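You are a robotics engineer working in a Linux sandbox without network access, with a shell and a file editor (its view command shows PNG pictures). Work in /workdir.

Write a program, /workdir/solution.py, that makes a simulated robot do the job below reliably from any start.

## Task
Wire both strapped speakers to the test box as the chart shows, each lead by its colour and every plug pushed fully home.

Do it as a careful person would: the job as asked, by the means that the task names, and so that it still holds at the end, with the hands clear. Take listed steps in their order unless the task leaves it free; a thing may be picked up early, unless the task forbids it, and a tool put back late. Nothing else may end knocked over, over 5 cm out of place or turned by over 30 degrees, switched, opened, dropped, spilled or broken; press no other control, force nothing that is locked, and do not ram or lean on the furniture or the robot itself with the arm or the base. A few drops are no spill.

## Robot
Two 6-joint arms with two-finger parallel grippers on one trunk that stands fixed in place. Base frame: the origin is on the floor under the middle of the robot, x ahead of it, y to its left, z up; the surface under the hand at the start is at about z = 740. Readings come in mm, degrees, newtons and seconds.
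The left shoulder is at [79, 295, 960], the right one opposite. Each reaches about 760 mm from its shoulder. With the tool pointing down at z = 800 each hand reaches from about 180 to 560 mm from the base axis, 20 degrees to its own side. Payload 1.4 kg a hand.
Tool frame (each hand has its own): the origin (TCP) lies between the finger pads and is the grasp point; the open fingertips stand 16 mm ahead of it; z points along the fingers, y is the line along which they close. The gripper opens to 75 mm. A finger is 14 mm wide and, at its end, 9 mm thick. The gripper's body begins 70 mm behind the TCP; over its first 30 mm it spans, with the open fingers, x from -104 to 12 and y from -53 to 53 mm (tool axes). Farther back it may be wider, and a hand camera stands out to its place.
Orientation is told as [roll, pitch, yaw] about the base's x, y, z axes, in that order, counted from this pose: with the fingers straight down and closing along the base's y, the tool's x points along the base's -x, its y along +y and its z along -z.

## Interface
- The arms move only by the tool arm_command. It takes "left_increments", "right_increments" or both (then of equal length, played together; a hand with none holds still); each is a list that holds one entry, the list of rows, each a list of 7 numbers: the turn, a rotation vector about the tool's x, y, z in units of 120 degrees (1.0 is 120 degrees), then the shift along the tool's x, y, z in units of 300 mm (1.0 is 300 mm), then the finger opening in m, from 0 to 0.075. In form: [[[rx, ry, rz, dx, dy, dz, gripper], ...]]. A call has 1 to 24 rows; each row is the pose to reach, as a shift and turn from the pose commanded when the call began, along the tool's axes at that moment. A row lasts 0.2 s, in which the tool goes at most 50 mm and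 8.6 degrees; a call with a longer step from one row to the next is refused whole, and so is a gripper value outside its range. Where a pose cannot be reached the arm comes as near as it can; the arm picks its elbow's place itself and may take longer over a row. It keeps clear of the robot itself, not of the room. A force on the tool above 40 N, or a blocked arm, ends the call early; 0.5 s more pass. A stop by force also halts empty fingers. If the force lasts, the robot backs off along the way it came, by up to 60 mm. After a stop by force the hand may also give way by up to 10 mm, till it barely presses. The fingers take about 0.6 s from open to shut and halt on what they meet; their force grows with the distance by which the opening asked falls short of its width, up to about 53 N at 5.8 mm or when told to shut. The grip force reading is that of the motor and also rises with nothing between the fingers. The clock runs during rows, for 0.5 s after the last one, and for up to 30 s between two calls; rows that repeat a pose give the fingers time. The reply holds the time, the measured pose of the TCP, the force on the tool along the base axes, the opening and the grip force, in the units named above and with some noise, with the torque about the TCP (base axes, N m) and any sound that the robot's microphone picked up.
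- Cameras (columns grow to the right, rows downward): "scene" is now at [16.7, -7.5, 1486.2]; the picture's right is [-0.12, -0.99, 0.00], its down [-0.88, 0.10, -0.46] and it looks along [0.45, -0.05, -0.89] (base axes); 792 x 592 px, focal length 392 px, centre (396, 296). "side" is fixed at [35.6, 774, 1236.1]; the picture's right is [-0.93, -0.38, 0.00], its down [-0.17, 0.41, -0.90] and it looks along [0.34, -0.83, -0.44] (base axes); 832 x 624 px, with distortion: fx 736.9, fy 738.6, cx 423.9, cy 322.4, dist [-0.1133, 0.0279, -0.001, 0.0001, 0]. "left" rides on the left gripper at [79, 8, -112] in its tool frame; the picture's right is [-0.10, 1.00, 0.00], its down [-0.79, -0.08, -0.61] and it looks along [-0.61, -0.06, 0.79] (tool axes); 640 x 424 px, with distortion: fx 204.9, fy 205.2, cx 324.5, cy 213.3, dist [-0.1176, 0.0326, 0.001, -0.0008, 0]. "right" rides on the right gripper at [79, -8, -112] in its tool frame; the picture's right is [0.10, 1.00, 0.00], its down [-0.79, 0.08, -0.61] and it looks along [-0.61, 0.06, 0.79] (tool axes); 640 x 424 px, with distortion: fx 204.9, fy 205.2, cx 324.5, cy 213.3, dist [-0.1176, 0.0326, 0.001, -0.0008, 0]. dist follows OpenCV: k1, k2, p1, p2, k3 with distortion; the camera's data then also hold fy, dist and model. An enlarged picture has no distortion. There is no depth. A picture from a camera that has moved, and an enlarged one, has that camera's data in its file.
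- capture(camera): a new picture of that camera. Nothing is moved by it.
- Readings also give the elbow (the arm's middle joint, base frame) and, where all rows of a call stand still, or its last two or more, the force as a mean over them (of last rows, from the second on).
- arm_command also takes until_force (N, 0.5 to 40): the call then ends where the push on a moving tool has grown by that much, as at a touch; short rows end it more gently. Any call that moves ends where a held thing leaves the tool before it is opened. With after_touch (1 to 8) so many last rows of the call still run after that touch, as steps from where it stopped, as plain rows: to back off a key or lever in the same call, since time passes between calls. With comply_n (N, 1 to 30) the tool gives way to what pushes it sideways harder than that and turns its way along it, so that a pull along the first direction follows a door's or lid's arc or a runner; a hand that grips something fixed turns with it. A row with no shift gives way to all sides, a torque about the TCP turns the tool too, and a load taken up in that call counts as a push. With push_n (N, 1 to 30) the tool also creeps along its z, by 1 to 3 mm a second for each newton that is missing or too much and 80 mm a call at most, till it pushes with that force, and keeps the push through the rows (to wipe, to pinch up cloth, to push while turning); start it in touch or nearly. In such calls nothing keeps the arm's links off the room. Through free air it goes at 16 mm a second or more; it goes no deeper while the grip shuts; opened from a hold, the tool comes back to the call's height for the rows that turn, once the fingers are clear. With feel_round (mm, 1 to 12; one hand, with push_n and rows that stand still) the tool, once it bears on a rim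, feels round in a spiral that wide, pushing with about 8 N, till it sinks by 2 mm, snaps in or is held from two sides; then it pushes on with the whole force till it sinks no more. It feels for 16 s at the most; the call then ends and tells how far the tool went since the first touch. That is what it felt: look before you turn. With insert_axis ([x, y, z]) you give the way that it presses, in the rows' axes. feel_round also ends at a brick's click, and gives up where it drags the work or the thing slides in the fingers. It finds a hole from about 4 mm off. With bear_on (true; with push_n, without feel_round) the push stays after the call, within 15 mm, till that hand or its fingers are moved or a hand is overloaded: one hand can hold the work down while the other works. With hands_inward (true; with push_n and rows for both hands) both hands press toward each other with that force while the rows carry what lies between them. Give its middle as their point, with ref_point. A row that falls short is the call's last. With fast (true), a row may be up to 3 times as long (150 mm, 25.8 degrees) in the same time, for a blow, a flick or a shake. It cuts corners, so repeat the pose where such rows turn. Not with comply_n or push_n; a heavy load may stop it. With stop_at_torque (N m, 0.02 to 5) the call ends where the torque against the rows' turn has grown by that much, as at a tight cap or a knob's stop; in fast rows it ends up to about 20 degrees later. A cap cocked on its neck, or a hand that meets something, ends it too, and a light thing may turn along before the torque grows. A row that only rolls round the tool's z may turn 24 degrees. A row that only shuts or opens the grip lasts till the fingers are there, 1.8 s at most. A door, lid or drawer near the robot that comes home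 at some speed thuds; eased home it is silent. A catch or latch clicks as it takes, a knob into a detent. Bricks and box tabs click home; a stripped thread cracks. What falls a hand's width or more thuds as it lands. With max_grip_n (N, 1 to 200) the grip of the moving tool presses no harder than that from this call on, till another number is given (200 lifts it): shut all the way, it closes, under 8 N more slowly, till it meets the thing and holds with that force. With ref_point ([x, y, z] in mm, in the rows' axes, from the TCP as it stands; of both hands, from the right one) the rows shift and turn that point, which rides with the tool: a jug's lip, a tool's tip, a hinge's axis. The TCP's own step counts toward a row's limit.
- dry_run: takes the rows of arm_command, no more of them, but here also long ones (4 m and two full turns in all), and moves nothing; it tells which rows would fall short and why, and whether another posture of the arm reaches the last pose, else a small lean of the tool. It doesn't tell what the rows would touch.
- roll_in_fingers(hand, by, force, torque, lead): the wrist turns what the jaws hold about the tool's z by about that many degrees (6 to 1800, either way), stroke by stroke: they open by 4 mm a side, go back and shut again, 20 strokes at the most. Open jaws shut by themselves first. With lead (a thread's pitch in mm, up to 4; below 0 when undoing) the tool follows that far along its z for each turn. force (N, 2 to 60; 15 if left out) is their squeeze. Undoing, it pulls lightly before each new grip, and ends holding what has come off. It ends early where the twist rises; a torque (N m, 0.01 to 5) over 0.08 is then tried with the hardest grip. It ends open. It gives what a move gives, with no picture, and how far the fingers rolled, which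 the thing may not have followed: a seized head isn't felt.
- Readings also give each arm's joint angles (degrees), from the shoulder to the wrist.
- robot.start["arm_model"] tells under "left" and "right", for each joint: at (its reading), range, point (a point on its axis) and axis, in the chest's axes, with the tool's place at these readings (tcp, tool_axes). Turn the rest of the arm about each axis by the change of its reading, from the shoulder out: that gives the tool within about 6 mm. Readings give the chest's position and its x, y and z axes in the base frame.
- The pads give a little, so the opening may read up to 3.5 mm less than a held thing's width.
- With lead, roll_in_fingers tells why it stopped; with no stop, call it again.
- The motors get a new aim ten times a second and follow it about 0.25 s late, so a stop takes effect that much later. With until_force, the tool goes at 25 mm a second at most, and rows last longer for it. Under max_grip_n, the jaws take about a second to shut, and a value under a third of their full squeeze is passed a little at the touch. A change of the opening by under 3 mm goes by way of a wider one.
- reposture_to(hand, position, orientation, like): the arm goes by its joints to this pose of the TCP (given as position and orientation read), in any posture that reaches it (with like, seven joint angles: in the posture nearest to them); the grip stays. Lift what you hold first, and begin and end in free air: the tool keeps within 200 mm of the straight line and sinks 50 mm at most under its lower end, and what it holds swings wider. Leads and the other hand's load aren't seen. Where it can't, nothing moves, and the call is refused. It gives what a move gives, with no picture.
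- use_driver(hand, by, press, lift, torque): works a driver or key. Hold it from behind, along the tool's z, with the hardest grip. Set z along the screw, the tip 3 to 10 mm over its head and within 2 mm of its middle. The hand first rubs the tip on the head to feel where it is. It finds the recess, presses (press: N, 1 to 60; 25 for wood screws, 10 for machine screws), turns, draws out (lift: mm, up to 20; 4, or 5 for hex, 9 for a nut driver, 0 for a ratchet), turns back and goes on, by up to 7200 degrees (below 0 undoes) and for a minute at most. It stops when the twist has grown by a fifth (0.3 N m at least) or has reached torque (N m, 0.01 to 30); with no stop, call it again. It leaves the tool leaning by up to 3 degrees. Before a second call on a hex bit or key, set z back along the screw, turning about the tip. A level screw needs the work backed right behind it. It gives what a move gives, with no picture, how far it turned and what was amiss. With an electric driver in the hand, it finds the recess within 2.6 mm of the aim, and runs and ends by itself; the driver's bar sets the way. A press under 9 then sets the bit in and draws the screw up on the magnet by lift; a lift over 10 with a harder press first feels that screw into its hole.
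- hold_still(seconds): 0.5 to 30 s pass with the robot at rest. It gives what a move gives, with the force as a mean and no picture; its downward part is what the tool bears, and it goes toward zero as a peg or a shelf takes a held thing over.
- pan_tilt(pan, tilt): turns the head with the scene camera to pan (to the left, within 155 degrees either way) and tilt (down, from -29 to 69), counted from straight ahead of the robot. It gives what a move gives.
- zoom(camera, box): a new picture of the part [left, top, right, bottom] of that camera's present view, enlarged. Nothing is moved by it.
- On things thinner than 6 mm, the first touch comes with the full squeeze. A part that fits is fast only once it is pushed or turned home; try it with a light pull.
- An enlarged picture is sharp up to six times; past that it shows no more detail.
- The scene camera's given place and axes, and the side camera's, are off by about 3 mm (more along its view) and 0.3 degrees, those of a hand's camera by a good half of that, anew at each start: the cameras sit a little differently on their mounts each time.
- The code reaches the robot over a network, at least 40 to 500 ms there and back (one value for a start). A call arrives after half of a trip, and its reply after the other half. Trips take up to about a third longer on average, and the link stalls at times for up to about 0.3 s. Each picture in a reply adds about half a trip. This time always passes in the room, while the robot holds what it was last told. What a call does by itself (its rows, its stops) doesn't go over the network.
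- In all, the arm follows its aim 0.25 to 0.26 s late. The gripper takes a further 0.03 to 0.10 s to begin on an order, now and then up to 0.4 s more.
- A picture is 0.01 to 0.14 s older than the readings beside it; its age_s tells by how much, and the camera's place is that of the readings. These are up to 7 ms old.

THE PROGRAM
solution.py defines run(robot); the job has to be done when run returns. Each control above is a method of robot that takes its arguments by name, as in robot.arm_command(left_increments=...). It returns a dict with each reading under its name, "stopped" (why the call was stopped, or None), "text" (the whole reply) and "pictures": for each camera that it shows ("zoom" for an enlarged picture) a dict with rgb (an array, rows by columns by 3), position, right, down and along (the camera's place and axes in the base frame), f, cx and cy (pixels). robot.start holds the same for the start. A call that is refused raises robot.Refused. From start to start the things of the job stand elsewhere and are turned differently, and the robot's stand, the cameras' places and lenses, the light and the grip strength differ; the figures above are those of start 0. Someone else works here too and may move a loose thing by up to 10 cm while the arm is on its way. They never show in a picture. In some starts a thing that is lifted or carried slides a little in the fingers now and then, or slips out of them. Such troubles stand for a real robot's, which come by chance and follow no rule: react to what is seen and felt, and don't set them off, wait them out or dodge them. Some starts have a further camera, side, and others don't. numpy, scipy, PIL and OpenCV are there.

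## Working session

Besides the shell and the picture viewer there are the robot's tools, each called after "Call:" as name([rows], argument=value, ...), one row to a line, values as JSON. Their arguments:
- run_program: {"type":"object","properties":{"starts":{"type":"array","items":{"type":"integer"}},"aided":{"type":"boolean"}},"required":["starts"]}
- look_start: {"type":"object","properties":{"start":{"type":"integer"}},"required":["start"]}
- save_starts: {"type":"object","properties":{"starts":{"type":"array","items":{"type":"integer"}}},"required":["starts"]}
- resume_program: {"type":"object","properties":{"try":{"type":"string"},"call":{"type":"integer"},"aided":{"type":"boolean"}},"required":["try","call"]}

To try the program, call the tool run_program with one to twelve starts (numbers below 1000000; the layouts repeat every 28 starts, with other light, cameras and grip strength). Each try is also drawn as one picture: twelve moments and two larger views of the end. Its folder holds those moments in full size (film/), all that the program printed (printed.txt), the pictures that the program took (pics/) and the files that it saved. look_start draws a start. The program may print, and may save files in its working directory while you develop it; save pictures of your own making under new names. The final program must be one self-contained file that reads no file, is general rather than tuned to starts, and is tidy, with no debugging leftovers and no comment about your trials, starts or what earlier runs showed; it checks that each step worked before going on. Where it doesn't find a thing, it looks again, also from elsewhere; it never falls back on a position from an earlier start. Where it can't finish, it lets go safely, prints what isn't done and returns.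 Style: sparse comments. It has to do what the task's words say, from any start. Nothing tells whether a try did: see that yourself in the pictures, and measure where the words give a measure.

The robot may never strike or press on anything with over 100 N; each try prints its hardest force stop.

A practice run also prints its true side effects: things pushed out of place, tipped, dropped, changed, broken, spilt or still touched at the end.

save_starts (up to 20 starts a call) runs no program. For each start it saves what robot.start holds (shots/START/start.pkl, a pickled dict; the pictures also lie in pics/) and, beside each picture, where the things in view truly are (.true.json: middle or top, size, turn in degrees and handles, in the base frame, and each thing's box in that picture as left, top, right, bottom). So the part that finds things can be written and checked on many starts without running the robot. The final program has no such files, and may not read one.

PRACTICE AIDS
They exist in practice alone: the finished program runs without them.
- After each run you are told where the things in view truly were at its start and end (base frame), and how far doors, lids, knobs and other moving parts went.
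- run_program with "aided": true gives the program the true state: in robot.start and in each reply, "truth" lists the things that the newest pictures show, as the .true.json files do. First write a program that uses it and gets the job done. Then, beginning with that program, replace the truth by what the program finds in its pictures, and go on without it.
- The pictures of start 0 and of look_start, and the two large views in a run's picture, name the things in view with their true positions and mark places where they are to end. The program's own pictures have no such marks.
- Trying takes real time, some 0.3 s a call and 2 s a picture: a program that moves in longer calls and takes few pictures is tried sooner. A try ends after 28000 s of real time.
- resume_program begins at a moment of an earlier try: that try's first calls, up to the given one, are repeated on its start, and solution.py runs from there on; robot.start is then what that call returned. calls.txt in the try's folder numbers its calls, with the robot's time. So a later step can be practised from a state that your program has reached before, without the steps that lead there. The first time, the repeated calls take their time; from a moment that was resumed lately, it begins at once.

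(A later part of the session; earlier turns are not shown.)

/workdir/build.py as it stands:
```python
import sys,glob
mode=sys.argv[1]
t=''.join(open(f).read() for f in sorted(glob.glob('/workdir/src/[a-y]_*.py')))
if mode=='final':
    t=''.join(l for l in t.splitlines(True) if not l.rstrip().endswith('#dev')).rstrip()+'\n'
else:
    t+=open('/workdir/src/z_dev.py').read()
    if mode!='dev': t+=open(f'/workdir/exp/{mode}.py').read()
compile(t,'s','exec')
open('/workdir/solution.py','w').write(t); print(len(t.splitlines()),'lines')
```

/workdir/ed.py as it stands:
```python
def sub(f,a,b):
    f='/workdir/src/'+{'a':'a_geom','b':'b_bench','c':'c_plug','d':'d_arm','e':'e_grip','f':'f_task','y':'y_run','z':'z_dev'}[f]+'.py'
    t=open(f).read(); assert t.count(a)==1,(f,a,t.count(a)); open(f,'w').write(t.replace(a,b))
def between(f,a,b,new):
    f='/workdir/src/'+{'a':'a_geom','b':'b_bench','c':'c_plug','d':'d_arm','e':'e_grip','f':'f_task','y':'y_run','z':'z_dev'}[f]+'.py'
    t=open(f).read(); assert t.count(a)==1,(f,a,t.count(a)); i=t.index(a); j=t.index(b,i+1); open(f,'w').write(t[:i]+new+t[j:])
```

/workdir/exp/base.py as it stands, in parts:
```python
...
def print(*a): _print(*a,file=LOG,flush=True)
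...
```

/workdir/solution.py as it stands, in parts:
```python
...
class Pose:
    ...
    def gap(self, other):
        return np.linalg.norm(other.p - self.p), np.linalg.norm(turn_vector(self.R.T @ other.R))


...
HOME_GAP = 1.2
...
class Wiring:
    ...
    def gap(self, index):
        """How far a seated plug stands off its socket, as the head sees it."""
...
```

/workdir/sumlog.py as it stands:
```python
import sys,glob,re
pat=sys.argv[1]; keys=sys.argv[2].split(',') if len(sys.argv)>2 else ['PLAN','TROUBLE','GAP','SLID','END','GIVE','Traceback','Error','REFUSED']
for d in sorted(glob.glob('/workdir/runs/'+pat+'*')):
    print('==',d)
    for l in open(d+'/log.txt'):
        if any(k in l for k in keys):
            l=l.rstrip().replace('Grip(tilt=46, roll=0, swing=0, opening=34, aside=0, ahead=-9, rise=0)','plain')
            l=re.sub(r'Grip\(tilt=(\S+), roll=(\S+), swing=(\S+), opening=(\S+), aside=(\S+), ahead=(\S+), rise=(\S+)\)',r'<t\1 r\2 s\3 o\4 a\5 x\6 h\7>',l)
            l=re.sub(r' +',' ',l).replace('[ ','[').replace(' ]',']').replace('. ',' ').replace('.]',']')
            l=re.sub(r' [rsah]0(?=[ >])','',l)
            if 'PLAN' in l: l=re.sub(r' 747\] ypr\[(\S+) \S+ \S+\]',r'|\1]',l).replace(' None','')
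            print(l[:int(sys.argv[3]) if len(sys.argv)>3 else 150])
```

```bash
cd /workdir && sed -n 381,740p src/f_task.py; cat src/y_run.py src/z_dev.py
```

```text
                    return plan
        return None

    # ------------------------------------------------------------ handling

    def travel(self, arm, target):
        """Cross free air by a way that keeps the hand above all things and off the robot."""
        def headroom(pose):
            return self.ground.headroom(self.ground.tight, pose, 34) if self.ground else pose.p[2] - 860

        least = min(headroom(arm.pose), headroom(target), 60) - 8
        for floor in (least, min(least, 12)):
            for path in arm.paths_to(target):
                if all(headroom(arm.pose_at(q)) > floor for q in path) and arm.may_follow(path):
                    arm.follow(path)
                    return
                note('  path refused')  #dev
        raise Blocked(f"the {arm.side} arm finds no way")

    def carry(self, arm, target):
        self.travel(arm, target)
        distance, angle = arm.pose.gap(target)
        if distance > 20 or angle > 8:
            raise Blocked(f"a cord holds the {arm.side} hand back")

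    def park(self, arm):
        """Bring the hand to its place beside the table, first moving it a little if it is low or stuck."""
        rest = Pose([270, arm.sign * 450, 1000], tool(0, 12))
        for k, shift in enumerate(([0, 0, 70], [30, 0, 50], [-30, 0, 50], [0, 40 * arm.sign, 30])):
            try:
                if k or arm.pose.p[2] < TABLE_Z + 85:
                    arm.go(arm.pose.shifted(shift))
                if arm.pose.gap(rest)[0] > 30:
                    self.travel(arm, rest)
                if not arm.aim_known:
                    arm.relax()
                return
            except Blocked as trouble:
                print("Parking:", trouble)
                note('TROUBLE parking', trouble)  #dev

    def find_again(self, arm, colour, track, times, reach):
        """Find a plug with the hand's camera, near where it should be. False if it isn't seen."""
        plug = track.pose
        view, span = arm.look(plug.p, times), np.arange(-reach - 12.0, reach + 12.0)
        found = level_plugs(view, lead_masks(view)[colour], plug.p[0] + span, plug.p[1] + span, plug.p[2],
                            heading(plug.R[:, 0]) + np.arange(-30, 31, 10))
        for score, start in sorted(found, key=lambda entry: entry[1].gap(plug)[0] / 30 - entry[0]) + [(0, plug)]:
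            pose, share = fit_lying(view, colour, start, [5, 5, 3, 3, 3, 12], 2.5)
            note('plug', pstr(plug.inverse() * pose), round(share, 2), round(float(score), 2))  #dev
            if share + max(score, 0.2) > 0.75 and pose.gap(plug)[0] < reach:
                track.add(view, pose)
                return True
        return False

    def take_plug(self, arm, colour, plug, grip):
        """Lower the hand to a plug and shut it. Returns the plug's pose in the hand."""
        arm.opening, track = grip.opening, Track(raised(plug, 1))
        self.colour, self.held = colour, grip.held
        self.travel(arm, raised(plug * grip.pose, 100))
        if not self.find_again(arm, colour, track, 2.5, 20):
            raise Blocked(f"the {colour} plug isn't where it was")
        arm.go(raised(track.pose * grip.pose, 30), pace=15)
        self.find_again(arm, colour, track, 4, 8)
        arm.settle(raised(track.pose * grip.pose, 15), 1.2)
        floor, leeway = -np.inf, [1.5, 2.0, 1.5] if grip.tilt > 40 else [3.0, 2.5, 3.0]
        for _ in range(3):
            goal = track.pose * grip.pose
            if arm.lower(at_height(goal, max(goal.p[2], floor))):
                arm.relax()
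                floor = arm.pose.p[2] + 0.5
            view = arm.look(track.pose.p, 5)
            pose, share = fit_lying(view, colour, track.pose, [1.5, 3, 2, 3, 3, 4], 3)
            if share > 0.45:
                track.add(view, pose)
            miss = (arm.pose * grip.pose.inverse()).inverse()(track.pose.p)
            note('plug low', miss, pstr((arm.pose * grip.pose.inverse()).inverse() * pose), round(share, 2))  #dev
            if grip.rise - miss[2] > 9:
                raise Blocked(f"the fingers don't get down to the {colour} plug")
            if np.all(np.abs(miss * [1, 1, floor < 0]) < leeway):
                break
        else:
            arm.relax(UP)
        arm.shut(22.0)
        if not (10.0 < arm.width < 14.8 or EDGEWISE < arm.width < 18.8):
            raise Blocked(f"the fingers shut to {arm.width} mm, not on the {colour} plug")
        return grip.held * Pose(miss * [1, 0, 1])

    def take_cord(self, arm, colour, handle, grip):
        """Pinch a cord a little behind its plug. Returns the plug's pose in the hand if the cord were straight."""
        arm.opening, place = grip.opening, handle * Pose([grip.ahead, 0, 0])
        self.colour, self.held = colour, grip.held
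        hand = Pose([-grip.ahead, 0, 0]) * grip.pose
        self.travel(arm, raised(place * hand, 100))
        for times, height in ((2.5, 40), (4, 15)):
            view = arm.look(place.p, times)
            place = fit_cord(view, lead_masks(view)[colour], place)
            if not place:
                raise Blocked(f"the {colour} cord isn't where it was")
            arm.settle(raised(place * hand, height), 1.2)
        arm.lower(raised(place * hand, 2), beyond=8)
        arm.shut(10.0)
        if not 0.4 < arm.width < 6.8:
            raise Blocked(f"the fingers shut to {arm.width} mm, not on the {colour} cord")
        return grip.held

    def is_snared(self, arm, plan):
        plug = arm.pose * self.held
        return not plan.grip.on_cord and snared(arm.look(plug.p, 4.5), plan.colour, plug)

    def draw_clear(self, arm, plan):
        """Slide what the hand has taken out from under a cord that lies across it, behind or ahead of the fingers."""
        if self.is_snared(arm, plan):
            way = 55 * (plan.handle.R @ frame(plan.grip.swing))[:, 0]
        elif self.ground.crossing(plan.colour, plan.plug, 4, 26) > 0.5:
            way = -35 * plan.handle.R[:, 0]
        else:
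            return
        drawn = raised(arm.pose, 4).shifted(way)
        note('DRAW', way.round(), self.ground.clears(self.ground.roomy, drawn.shifted(0.3 * way), 14))  #dev
        if self.ground.clears(self.ground.roomy, drawn.shifted(0.3 * way), 14):
            if arm.reaches(drawn, raised(drawn, 65)) and arm.can_go(drawn, raised(drawn, 65)):
                arm.go(raised(arm.pose, 4), drawn, pace=10)

    def lift(self, arm):
        high = raised(arm.pose, 65)
        clear = high.shifted([np.clip(high.p[0], 250, self.bench.pose.p[0] - 85) - high.p[0], 0, 0])
        arm.go(raised(arm.pose, 25), clear if arm.reaches(clear) else high, pace=20)

    def put_down(self, arm, held, spot):
        pose = laying(spot, held)
        self.travel(arm, self.over_spot(spot, held))
        arm.go(raised(pose, 12), pace=20)
        if arm.lower(pose, beyond=4):
            arm.relax()
        arm.grip(arm.width + 21)
        self.laid[self.colour].append(spot)
        arm.go(raised(pose, 25), raised(pose, 75), pace=20)

    def tug(self, arm, high):
        """Pull a pinched cord to this pose of the hand, and lay it down there."""
        arm.go(at_height(arm.pose, max(TABLE_Z + 70, high.p[2] - 60)), pace=20)
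        self.travel(arm, high)
        arm.go(at_height(high, TABLE_Z + 28), pace=20)
        arm.grip(30.0)
        arm.go(at_height(high, TABLE_Z + 100), pace=20)

    def check_hold(self, arm, colour, held):
        """Look at the plug in the fingers. Returns its pose there, as it may have slid."""
        roll = Pose(R=frame(0, 0, 45 * (arm.width > EDGEWISE)))
        expected = arm.pose * held * roll
        view = arm.look(expected.p, 4.5)
        pose, share = fit_plug(view, colour, expected, expected, [0.3, 2, 2, 0.7, 2, 0.7], 2)
        note('held', pstr(Grip().held.inverse() * arm.pose.inverse() * pose), round(share, 2))  #dev
        if share < 0.54:
            starts = [expected.nudged([0, 0, z, 0, pitch, 0]) for z in (0, -4, 4, -8) for pitch in (0, -10, 10)]
            fits = [fit_plug(view, colour, start, expected, [0.3, 2, 6, 0.7, 12, 0.7], 2.5) for start in starts]
            pose, share = max([(pose, share)] + fits, key=lambda fit: fit[1] - fit[0].gap(pose)[1] / 90)
            note('SLID', pstr(Grip().held.inverse() * arm.pose.inverse() * pose), round(share, 2))  #dev
        held = arm.pose.inverse() * pose * roll.inverse()
        fingers = held.inverse()(hand_points(14.0))
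        if share < 0.4 or held.gap(Grip().held)[1] > 13 or fingers[fingers[:, 2] < 55, 0].max() > BODY[0] + 3:
            raise Blocked(f"the {colour} plug has shifted in the fingers")
        return held

    def tip_off(self, arm, held):
        """Point a held plug downward for a moment, so that a cord on its pin slides off."""
        level = at_height(arm.pose, CARRY_Z).shifted([-60, 0, 0])
        arm.go(level, level * held * Pose(R=frame(0, -62)) * held.inverse(), level)

    def plug_in(self, arm, colour, held, index):
        """Bring a held plug's pin into its socket and push it home."""
        socket, length = Pose(self.bench.socket(index), self.bench.pose.R), BODY[0] + pin_length(index)

        def hand(depth, y=0.0, z=0.0):
            return socket * Pose([depth - length, y, z]) * held.inverse()

        def tip():
            return socket.inverse()((arm.pose * held)([length, 0, 0]))

        self.carry(arm, at_height(hand(-40), CARRY_Z))
        arm.go(hand(-40))
        self.sight(arm, 20)
        for attempt, offset in enumerate([(0, 0), (0, 0), (0, 2), (0, -2), (2, 0), (-2, 0)]):
            if attempt < 2:
                arm.go(hand(-34, 0, -10))
                self.sight(arm, 10)
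                view = arm.look(socket.p, 5)
                if not attempt and draped(view, arm.pose * held):
                    note('TROUBLE draped')  #dev
                    self.tip_off(arm, held)
                    continue
                disc = fit_disc(view, socket.p, socket.R, DISC_SIGN[index], least=0.4)
                note('disc', disc and (disc[0] - socket.p, disc[1]))  #dev
                if disc:
                    socket = Pose(disc[0], socket.R)
                arm.go(hand(-20, *offset), pace=8)
            arm.go(hand(-12, *offset), pace=4)
            self.sight(arm, 10)
            held = self.check_hold(arm, colour, held)
            for depth in (-7, -3, -3, -3):
                if tip()[0] < -5 or np.linalg.norm(tip()[1:] - offset) > 0.9:
                    arm.go(hand(depth, *offset), pace=2)
            for depth in (-0.5, 2, 4):
                arm.go(hand(depth, *offset), pace=2)
                note('tip', tip())  #dev
            if self.push_home(arm, held, socket, index):
                return
            arm.go(hand(-12, *tip()[1:]), pace=4)
            if attempt > 1 and held.gap(Grip().held)[1] > 5:
                break
        raise Blocked(f"the {colour} plug doesn't enter {SOCKETS[index]}")

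    def push_home(self, arm, held, socket, index):
        """Push harder by steps till the plug snaps in, and let go. False, still holding, if it doesn't enter."""
        axis, pin = socket.R[:, 0], pin_length(index)

        def tip():
            return (arm.pose * held)([BODY[0] + pin, 0, 0])

        def depth():
            return (tip() - socket.p) @ axis

        arm.heard, braced = "", 0.0
        for force in (2.5, 5, 7.5, 8, 11, 14, 16):
            snapped = "snap" in arm.heard
            if force < 8:
                level = Pose(tip() - axis * (BODY[0] + pin), socket.R) * held.inverse()
                stopped = arm.press(level, tip(), axis * (force - braced))
            else:
                stopped = arm.push(tip(), axis, force, force - braced)
            braced = 0.0 if stopped else force
            note('push', force, socket.inverse()(tip()), arm.heard)  #dev
            missed = depth() < {7.5: 3.5, 8: 6.5, 11: 8.0, 16: pin + 0.5}.get(force, -np.inf)
            if missed or stopped or ("snap" in arm.heard and force > (8 if snapped else 11)):
                break
        arm.relax(-axis * 0.25 * braced)
        if "snap" in arm.heard:
            self.home.add(index)
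        elif missed or stopped:
            return False
        self.laid[self.chart[index]].clear()
        self.let_go(arm)
        return True

    def let_go(self, arm):
        arm.grip(26.0)
        pose, back = arm.pose, -self.bench.pose.R[:, 0]
        arm.go(pose.shifted(15 * back + 25 * UP), pose.shifted(40 * back + 70 * UP))

    def push_again(self, index, gap):
        """Take a plug that sticks out of its socket by its back and push it home."""
        arm, socket = self.served[index][0], Pose(self.bench.socket(index), self.bench.pose.R)
        held = self.take_plug(arm, self.chart[index], self.seated_pose(index, gap), Grip(tilt=54, opening=26))
        if not self.push_home(arm, held, socket, index):
            self.let_go(arm)

    def pull_out(self, index, gap):
        """Unplug what doesn't go home, tip off any cord caught on its pin, and lay it down for a new start."""
        arm, grip = self.served[index][0], Grip(tilt=54, opening=26)
        self.held = self.take_plug(arm, self.chart[index], self.seated_pose(index, gap), grip)
        arm.go(arm.pose.shifted(-50 * self.bench.pose.R[:, 0]), pace=3)
        self.tip_off(arm, self.held)
        raise Blocked(f"the plug in {SOCKETS[index]} didn't go home")

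    def carry_out(self, plan):
        arm, take = plan.arm, self.take_cord if plan.grip.on_cord else self.take_plug
        self.held = take(arm, plan.colour, plan.handle, plan.grip)
        if plan.tug:
            self.tug(arm, plan.tug)
            return
        self.draw_clear(arm, plan)
        picked = arm.pose * self.held
        self.lift(arm)
        if self.is_snared(arm, plan):
            self.put_down(arm, self.held, picked)
            raise Blocked(f"another lead hung on the {plan.colour} plug")
        if plan.spot:
            self.put_down(arm, self.held, plan.spot)
        else:
            self.plug_in(arm, plan.colour, self.held, plan.socket)

    def recover(self, arm):
        """After trouble: lay down what the hand still carries, and open it."""
        if self.held and arm.opening == 0 and arm.width > 1.2 and arm.pose.p[2] > TABLE_Z + 35:
            try:
                near = max(arm.pose.p[0] - self.bench.pose.p[0] + 85, 0)
                arm.go(arm.pose.shifted([-near, 0, 0]), pace=10)
                spots = self.spots(self.colour, arm.pose * self.held, [arm])
                spot = self.find_spot(arm, self.held, spots, [arm])[1]
                if not spot:
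                    raise Blocked("there is no free spot")
                self.put_down(arm, self.held, spot)
            except Blocked as trouble:
                print("Laying the plug down where it is:", trouble)
                note('TROUBLE recovering', trouble)  #dev
                arm.lower(at_height(arm.pose, TABLE_Z + 24))
        if arm.opening == 0:
            arm.grip(arm.width + 12)

    # ------------------------------------------------------------ the whole job

    def next_step(self):
        """Look at the table and do the next thing. False when there is nothing more to do."""
        views = self.table_views()
        self.survey(views)
        for index in sorted(self.seated - self.home):
            gap = self.gap(index)
            if gap < HOME_GAP and index in self.pushed:
                self.home.add(index)
            elif self.pushed.count(index) < 5:
                self.pushed.append(index)
                mend = self.pull_out if self.pushed.count(index) == 3 and gap > 2.5 else self.push_again
                mend(index, max(gap, 0))
                return True
        if self.seated == set(self.chart):
            proud = {index for index in self.home if self.gap(index) > HOME_GAP and self.pushed.count(index) < 5}
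            self.home -= proud
            return bool(proud)
        self.plan = self.choose()
        if not self.plan:
            self.survey(views + self.hidden_views(), least=0.3)
            self.plan = self.choose() or self.plan_for_lost()
        if self.plan:
            plan = self.plan; note('PLAN', plan.colour, pstr(plan.plug), plan.arm.side, plan.grip, plan.socket, plan.spot and pstr(plan.spot), plan.tug and ('TUG', plan.handle([-34, 0, 0])[:2].round(), plan.tug.p.round()))  #dev
            self.carry_out(self.plan)
        return bool(self.plan)

    def prepare(self):
        for arm in self.arms:
            self.park(arm)
        self.find_things()
        self.ground = Ground(self.bench, set(), self.loose, [])
        for arm in self.arms:
            self.calibrate(arm)
        self.served = {index: self.servers(index) for index in self.chart}
        note('served', {i: [a.side for a in v] for i, v in self.served.items()})  #dev

    def do(self):
        for _ in range(MAX_ROUNDS):
            self.plan = None
            try:
                if not self.served:
                    self.prepare()
                if not self.next_step():
                    return
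            except (Blocked, self.robot.Refused, np.linalg.LinAlgError, QhullError) as trouble:
                print("Trying again:", trouble)
                note('TROUBLE', trouble)  #dev
                self.setbacks += [self.plan] if self.plan else []
                for arm in self.arms:
                    self.recover(arm)
            for arm in self.arms:
                self.park(arm)


def run(robot):
    job = Wiring(robot)
    try:
        job.do()
    except (Blocked, robot.Refused) as trouble:
        print("Giving up:", trouble)
        note('GIVE UP', trouble)  #dev
    missing = [f"{colour} in {SOCKETS[index]}" for index, colour in job.chart.items() if index not in job.home]
    print("All eight plugs are home." if job.chart and not missing else f"Not done: {', '.join(missing) or 'all'}")


# ---- dev only
import pickle, os, sys, time, traceback
np.set_printoptions(precision=2, suppress=True, linewidth=250)
_LOG = open('log.txt', 'w') if os.path.exists('.link') else sys.stdout
_REC = None
def note(*a):
    print('[%d p%d]' % (len(_REC.log), _REC.pics) if _REC else '', *a, file=_LOG, flush=True)
def pstr(P):
    return '%s ypr%s' % (P.p.round(1), (Rotation.from_matrix(P.R).as_euler('ZYX', degrees=True) * [1, -1, 1]).round(1))
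def note_move(arm, reply, options):
    lag = arm.chain.solve(arm.aim, arm.q)[0] - arm.q
    _REC.moves.append((len(_REC.log), arm.side, arm.q, lag, reply[arm.side + '_ft_force'], reply[arm.side + '_ft_torque'], arm.chain.forward(arm.q)[1]))
    P = arm.pose
    extra = [l for l in reply['text'].split('\n') if not l.startswith(('left_', 'right_', 'chest', 'time_s', 'head ', 'truth', 'stop')) and 'joints allow' not in l]
    note('  mv', arm.side[0], pstr(Pose(P.p, P.R @ TOOL_DOWN)), 'lag', lag, 'F', reply[arm.side + '_ft_force'], 'w', arm.width, reply['stopped'] or '', options or '', ' | '.join(extra)[:400])
def _strip(o):
    o = dict(o)
    o['pictures'] = {k: {a: b for a, b in p.items() if a != 'rgb'} for k, p in o.get('pictures', {}).items()}
    return o
class Recorder:
    def __init__(s, robot):
        s.r = robot; s.start = robot.start; s.Refused = robot.Refused; s.log = []; s.pics = 0; s.moves = []; s.last = robot.start
    def __getattr__(s, name):
        def f(**k):
            try:
                o = getattr(s.r, name)(**k)
            except s.Refused as e:
                s.log.append((name, k, str(e))); note('REFUSED', name, e); raise
            s.log.append((name, k, _strip(o))); s.pics += len(o.get('pictures', {})); s.last = o
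            return o
        return f
_run = run
def run(robot):
    global _REC
    _REC = Recorder(robot); t = time.time(); c = time.process_time()
    try:
        globals().get('experiment', _run)(_REC)
    except Exception:
        note(traceback.format_exc()); print('CRASH', traceback.format_exc()[-300:])
    finally:
        note('END real %.0f cpu %.0f sim %s' % (time.time() - t, time.process_time() - c, _REC.last.get('time_s')))
        if os.path.exists('.link'): pickle.dump((_strip(robot.start), _REC.log, _REC.moves), open('rec.pkl', 'wb'))
```

Call:
run_program(starts=[112,114])

```text
start 112: the program ran to its end; ended at 689 s after 563 calls; force stops 0; side effects: none; picture: runs/025_start112/film.png
truly, at the start (base frame, mm): green audio lead middle [266.0, -272.0, 743.0]; green audio plug middle [247.0, -99.0, 747.0], turned -56.0 degrees; green audio plug middle [291.0, -100.0, 747.0], turned -56.0 degrees; blue audio lead middle [297.0, 210.0, 744.0]; blue audio plug middle [386.0, 65.0, 747.0], turned -49.0 degrees; blue audio plug middle [427.0, 89.0, 747.0], turned 110.0 degrees; red power lead middle [336.0, 157.0, 744.0]; red power plug middle [248.0, 9.0, 747.0], turned -59.0 degrees; red power plug middle [291.0, -7.0, 747.0], turned 173.0 degrees; yellow power lead middle [435.0, -183.0, 743.0]; yellow power plug middle [393.0, -16.0, 747.0], turned 111.0 degrees; yellow power plug middle [437.0, -11.0, 747.0], turned 142.0 degrees
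truly, at the end (base frame, mm): green audio lead middle [331.0, 201.0, 759.0]; green audio plug middle [488.0, 343.0, 788.0], turned 28.0 degrees; green audio plug middle [488.0, 75.0, 788.0], turned -140.0 degrees; blue audio lead middle [422.0, 6.0, 766.0]; blue audio plug middle [488.0, -205.0, 788.0], turned -69.0 degrees; blue audio plug middle [488.0, 165.0, 788.0], turned -136.0 degrees; red power lead middle [405.0, 104.0, 772.0]; red power plug middle [486.0, 15.0, 788.0], turned -90.0 degrees; red power plug middle [485.0, 286.0, 788.0], turned 97.0 degrees; yellow power lead middle [365.0, -218.0, 759.0]; yellow power plug middle [486.0, -265.0, 788.0], turned 139.0 degrees; yellow power plug middle [486.0, -75.0, 788.0], turned -90.0 degrees
All eight plugs are home.

start 114: the program ran to its end; ended at 806 s after 744 calls; force stops 0; side effects: none; picture: runs/025_start114/film.png
truly, at the start (base frame, mm): green audio lead middle [297.0, -203.0, 743.0]; green audio plug middle [259.0, -33.0, 747.0], turned -50.0 degrees; green audio plug middle [302.0, -29.0, 747.0], turned -50.0 degrees; blue audio lead middle [431.0, 296.0, 743.0]; blue audio plug middle [415.0, 123.0, 747.0], turned -55.0 degrees; blue audio plug middle [459.0, 124.0, 747.0], turned -58.0 degrees; red power lead middle [331.0, 198.0, 743.0]; red power plug middle [319.0, 51.0, 747.0], turned 0.0 degrees; red power plug middle [358.0, 29.0, 747.0], turned 73.0 degrees; yellow power lead middle [404.0, -206.0, 743.0]; yellow power plug middle [374.0, -51.0, 747.0], turned 155.0 degrees; yellow power plug middle [414.0, -32.0, 747.0], turned 113.0 degrees
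truly, at the end (base frame, mm): green audio lead middle [338.0, 126.0, 756.0]; green audio plug middle [488.0, 293.0, 788.0], turned -37.0 degrees; green audio plug middle [488.0, 25.0, 788.0], turned -75.0 degrees; blue audio lead middle [370.0, -58.0, 766.0]; blue audio plug middle [488.0, 115.0, 788.0], turned -102.0 degrees; blue audio plug middle [488.0, -255.0, 788.0], turned -101.0 degrees; red power lead middle [347.0, 93.0, 757.0]; red power plug middle [485.0, -34.0, 787.0], turned -159.0 degrees; red power plug middle [486.0, 237.0, 788.0], turned -118.0 degrees; yellow power lead middle [340.0, -224.0, 758.0]; yellow power plug middle [486.0, -315.0, 788.0], turned 130.0 degrees; yellow power plug middle [486.0, -125.0, 788.0], turned -132.0 degrees
Trying again: another lead hung on the green plug
All eight plugs are home.
```

```bash
cd /workdir && python sumlog.py 025 PLAN,TROUBLE,gentle,DRAW,GAP,END 170 | head -80
```

```text
== /workdir/runs/025_start112
[57 p14] PLAN blue [423.4 98|-50.1] left plain 2
[68 p18] gentle 13.5
[104 p27] PLAN yellow [434.1 -4.2|97.9] right <t0 o34 x-2> [337.8 -40|90]
[115 p30] gentle 13.6
[132 p34] PLAN yellow [390.6 -9.5|97.2] right plain 9
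[141 p37] gentle 13.8
[176 p46] PLAN yellow [330 -95.3|93.5] right plain 7
[190 p51] gentle 13.4
[223 p60] PLAN red [289.6 -0.2|-111.2] left plain 1
[234 p63] gentle 13.8
[278 p72] PLAN blue [432.6 118.4|-76.6] left <t23 o34 x-2> [382.8 -20|30]
[291 p76] gentle 13.4
[309 p80] PLAN blue [379.7 -15.7|-44.1] right plain 8
[320 p83] gentle 13.4
[353 p92] PLAN red [259 -73.4|-82.6] left plain 5
[366 p96] gentle 13.6
[377 p101] TROUBLE draped
[405 p107] PLAN green [289.8 -95.2|89] right plain 4
[416 p110] gentle 13.3
[483 p119] PLAN green [211.1 -64.1|74.5] right <t23 r9 o34 x-2> [337.8 -40|30]
[493 p122] gentle 13.4
[511 p126] PLAN green [337.4 -41.2|27.8] left plain 0
[522 p129] gentle 13.3
[556 p139] GAP 0 [-0.6 -0.2 -0] ypr[0.9 -0.2 2.1] 1.0
[557 p140] GAP 1 [-0.6 -1.1 -0.1] ypr[3.9 -2.2 0.6] 0.98
[558 p141] GAP 2 [-0 -0.2 -0] ypr[0.4 -1.4 3.5] 0.99
[559 p142] GAP 4 [-0.2 -0.2 -0] ypr[1.3 -0.7 4.3] 0.94
[560 p143] GAP 5 [0.1 0.1 -0] ypr[0.1 -1.6 -2] 1.0
[561 p144] GAP 7 [-0 -0.2 -0] ypr[-0.2 -1.7 -1.3] 1.0
[562 p145] GAP 8 [0.2 0.3 -0.1] ypr[-1.1 -1.4 -2.6] 0.95
[563 p146] GAP 9 [0.1 0 -0.1] ypr[-0.7 -2.3 -2.2] 0.94
[563 p146] END real 603 cpu 41 sim None
== /workdir/runs/025_start114
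[61 p14] PLAN blue [458.4 131.3|-88.3] left <t46 r9 s20 o34 x-2> [294.6 120|-90]
[77 p19] gentle 13.4
[94 p23] PLAN blue [414.6 128.7|-85.8] left plain 2
[106 p27] gentle 13.4
[144 p36] PLAN yellow [412.8 -28.3|115.6] right <t0 o34 x-2> [354.6 -100|60]
[155 p39] gentle 13.3
[172 p43] PLAN yellow [372.6 -47|115.5] right <t46 o25 x-9> 9
[186 p47] gentle 13.9
[220 p56] PLAN red [357.2 33.3|-119.7] left plain 1
[234 p60] gentle 13.7
[267 p69] PLAN yellow [330.8 -127.3|106.1] right <t46 o25 x-9> 7
[282 p74] gentle 14.0
[316 p83] PLAN green [302.3 -27|96.5] right plain 4
[328 p87] gentle 13.6
[363 p96] PLAN red [318.8 54.8|-119.9] left plain 5
[373 p99] gentle 13.6
[418 p108] PLAN blue [264.4 29.9|-113.8] left <t46 o34 x-2> [339.6 -20|45]
[432 p112] gentle 13.7
[451 p116] PLAN blue [349.5 -29.7|25.9] right plain 8
[461 p119] gentle 13.8
[533 p134] PLAN green [267.1 -49.6|49] right <t0 o20 x-52 h0.0> [369.6 20|45]
[544 p136] gentle 3.2
[545 p136] DRAW [-21 -28 -0] False
[560 p138] PLAN green [371.3 15.1|33.4] left <t46 o25 x-9 h5> 0
[574 p143] gentle 13.6
[576 p144] DRAW [46 30 -0] False
[586 p145] TROUBLE another lead hung on the green plug
[594 p147] PLAN green [370.3 17.3|32.3] right <t46 o25 x7> [369.6 220|60]
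[607 p151] gentle 13.6
[609 p152] DRAW [46 29 -0] False
[627 p155] PLAN green [368.8 182.7|74.5] right <t46 o34 x7> [354.6 260|60]
[636 p158] gentle 13.2
[656 p162] PLAN green [357.9 183.4|75.8] right plain [384.6 120|45]
[671 p167] gentle 13.3
[689 p171] PLAN green [385.1 122.9|45] left <t46 o34 x-9 h5> 0
[702 p175] gentle 13.7
[737 p185] GAP 0 [-0.1 -0.2 -0] ypr[0.8 -0.4 0.2] 0.99
[738 p186] GAP 1 [-0.2 -0.2 -0] ypr[0.6 -1.2 3.5] 1.0
[739 p187] GAP 2 [-0.1 -0 -0] ypr[0.5 -1.6 3.1] 0.97
[740 p188] GAP 4 [-0.1 0.2 0] ypr[0.8 -0.3 -0.6] 0.94
[741 p189] GAP 5 [-1.1 0.8 -0.1] ypr[-1.6 -1.7 1.5] 1.0
[742 p190] GAP 7 [-0.1 0.1 -0.1] ypr[-0.3 -1.6 -5.1] 0.9
[743 p191] GAP 8 [-0.2 0.4 -0] ypr[-0.9 -0.5 -1.4] 0.93
[744 p192] GAP 9 [-0.3 0.2 -0] ypr[-1.3 -2.3 -1.7] 0.95
[744 p192] END real 783 cpu 59 sim None
```

View /workdir/runs/025_start114/film.png

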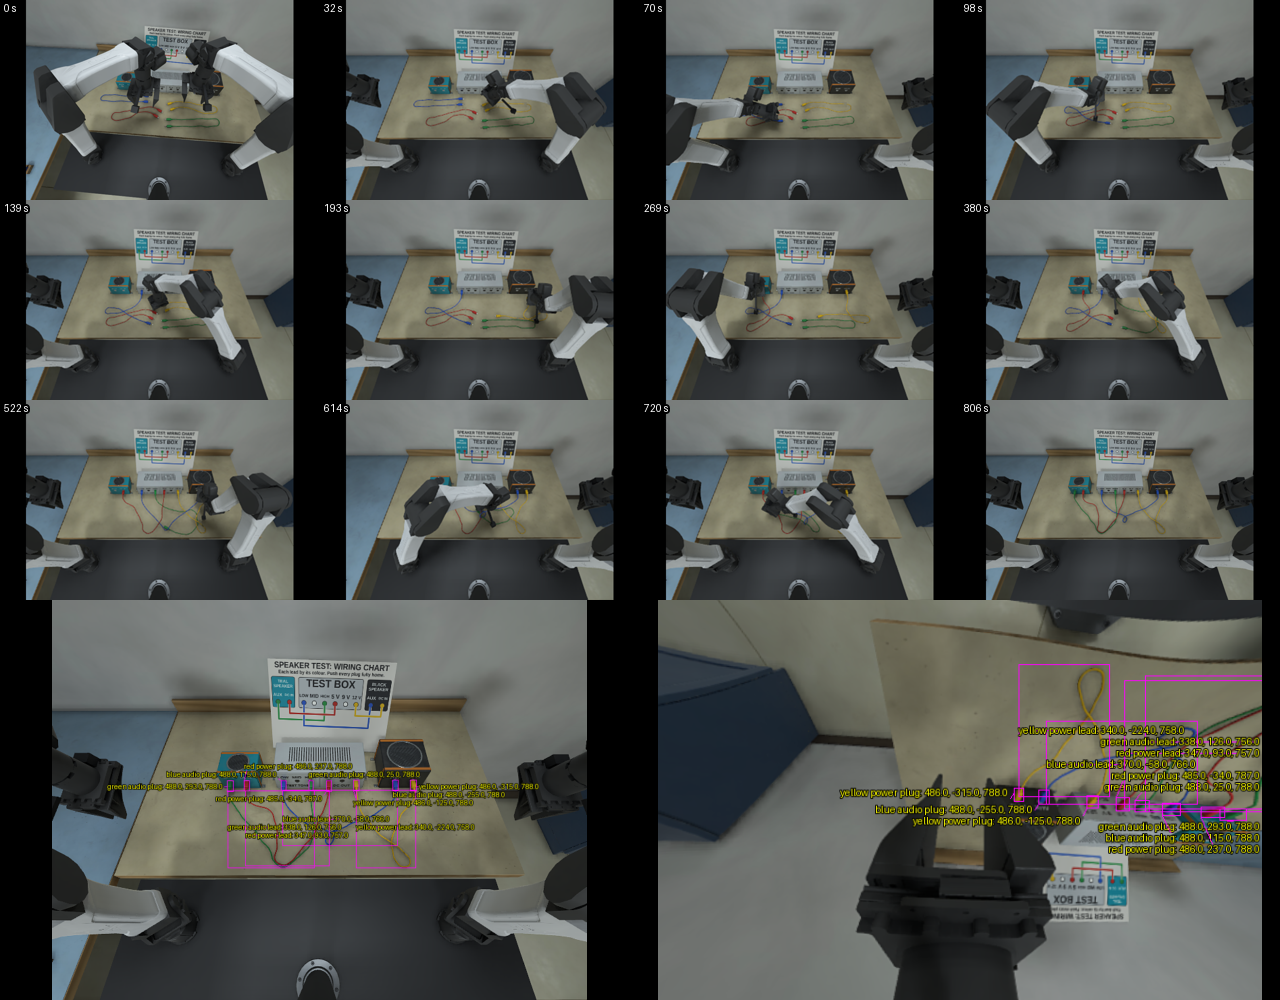

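```bash
cd /workdir && cp -r src src_v5
```

```text
(no output)
```

```bash
cd /workdir && grep -n -E "push |held|tip " runs/025_start114/log.txt | grep -v " mv " | awk -F'[][ ]' '{print}' | sed -n '1,200p' | grep -E "^\S*\[(3[6-9][0-9]|4[01][0-9]) " | cut -c1-150; grep -h "GAP" runs/02[35]_*/log.txt | awk '{gsub(/\[/,"",$5); print $5}' | sort -n | uniq -c | head -30
```

```text
394:[388 p106] held [ 0.4 -1.1  2.1] ypr[-0.5  1.  -0.2] 0.63
400:[393 p106] tip [-2.68  1.28 -0.82]
402:[394 p106] tip [ 3.41 -1.99  1.77]
404:[395 p106] tip [ 3.52 -0.59  0.01]
406:[396 p106] push 2.5 [5.38 0.52 0.49] 
408:[397 p106] push 5 [7.15 1.   1.18] 
410:[398 p106] push 7.5 [8.93 2.28 1.71] 
412:[399 p106] push 8 [11.48  2.59  0.75] 
414:[400 p106] push 11 [16.47  3.95  1.56] snap
416:[401 p106] push 14 [17.68  5.01  1.35] snap
      2 -4.8
      1 -1.1
      2 -1.
      5 -0.8
      1 -0.7
      4 -0.6
      4 -0.5
      7 -0.4
      9 -0.3
     21 -0.2
     14 -0.1
     29 
      9 -0.
      1 0.1
      1 0.3
      1 1.5
      1 1.6
      1 1.7
      1 1.8
```

```bash
cd /workdir && python - <<'E'
import re,glob,collections
allg=[]
for f in sorted(glob.glob('runs/02[1-5]_*/log.txt')):
    d=collections.defaultdict(list)
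    for l in open(f):
        m=re.match(r'\[(\d+) p\d+\] GAP (\d) \[\s*(\S+)',l)
        if m: d[int(m[2])].append((int(m[1]),-float(m[3])))
    for k,v in d.items():
        allg.append((k,v[-1][1]))
        if len({round(g,0) for _,g in v})>1 or v[-1][1]>0.7: print(f[5:19],k,v)
import numpy as np
a=np.array(allg)
for k in sorted(set(a[:,0])): print(int(k), np.percentile(a[a[:,0]==k,1],[10,50,90,100]).round(2), (a[:,0]==k).sum())
E
```

```text
021_start10/lo 9 [(558, 1.2)]
021_start12/lo 1 [(507, 0.8)]
021_start77/lo 1 [(1086, 0.9)]
021_start9/log 1 [(650, 1.9), (659, 1.9), (685, 0.2), (687, 0.2)]
023_start105/l 9 [(1287, 0.8)]
023_start113/l 1 [(959, 0.8)]
023_start36/lo 1 [(1806, 0.8)]
023_start91/lo 1 [(3776, 0.8), (3817, 0.8)]
023_start91/lo 4 [(3778, 4.8), (3785, 4.8), (3815, 0.2), (3819, 0.2)]
023_start91/lo 7 [(3780, 1.0), (3821, 1.0)]
025_start114/l 5 [(741, 1.1)]
0 [-0.19  0.05  0.3   0.6 ] 22
1 [0.1  0.35 0.8  0.9 ] 22
2 [-0.39  0.1   0.39  0.4 ] 22
4 [-1.69  0.1   0.68  0.7 ] 22
5 [-0.09  0.15  0.49  1.1 ] 22
7 [0.1  0.2  0.58 1.  ] 22
8 [-0.4 -0.2  0.3  0.3] 22
9 [-0.09  0.3   0.59  1.2 ] 22
```

```bash
cd /workdir && python - <<'E'
from ed import *
sub('f',"""            proud = {index for index in self.home if self.gap(index) > HOME_GAP and self.pushed.count(index) < 5}
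""","""            proud = {index for index in self.home if self.pushed.count(index) < 5
                     and self.gap(index) > (HOME_GAP if index in self.pushed else 0.6 * HOME_GAP)}
""")
E
python build.py dev && python -m py_compile solution.py
```

```text
1790 lines
```

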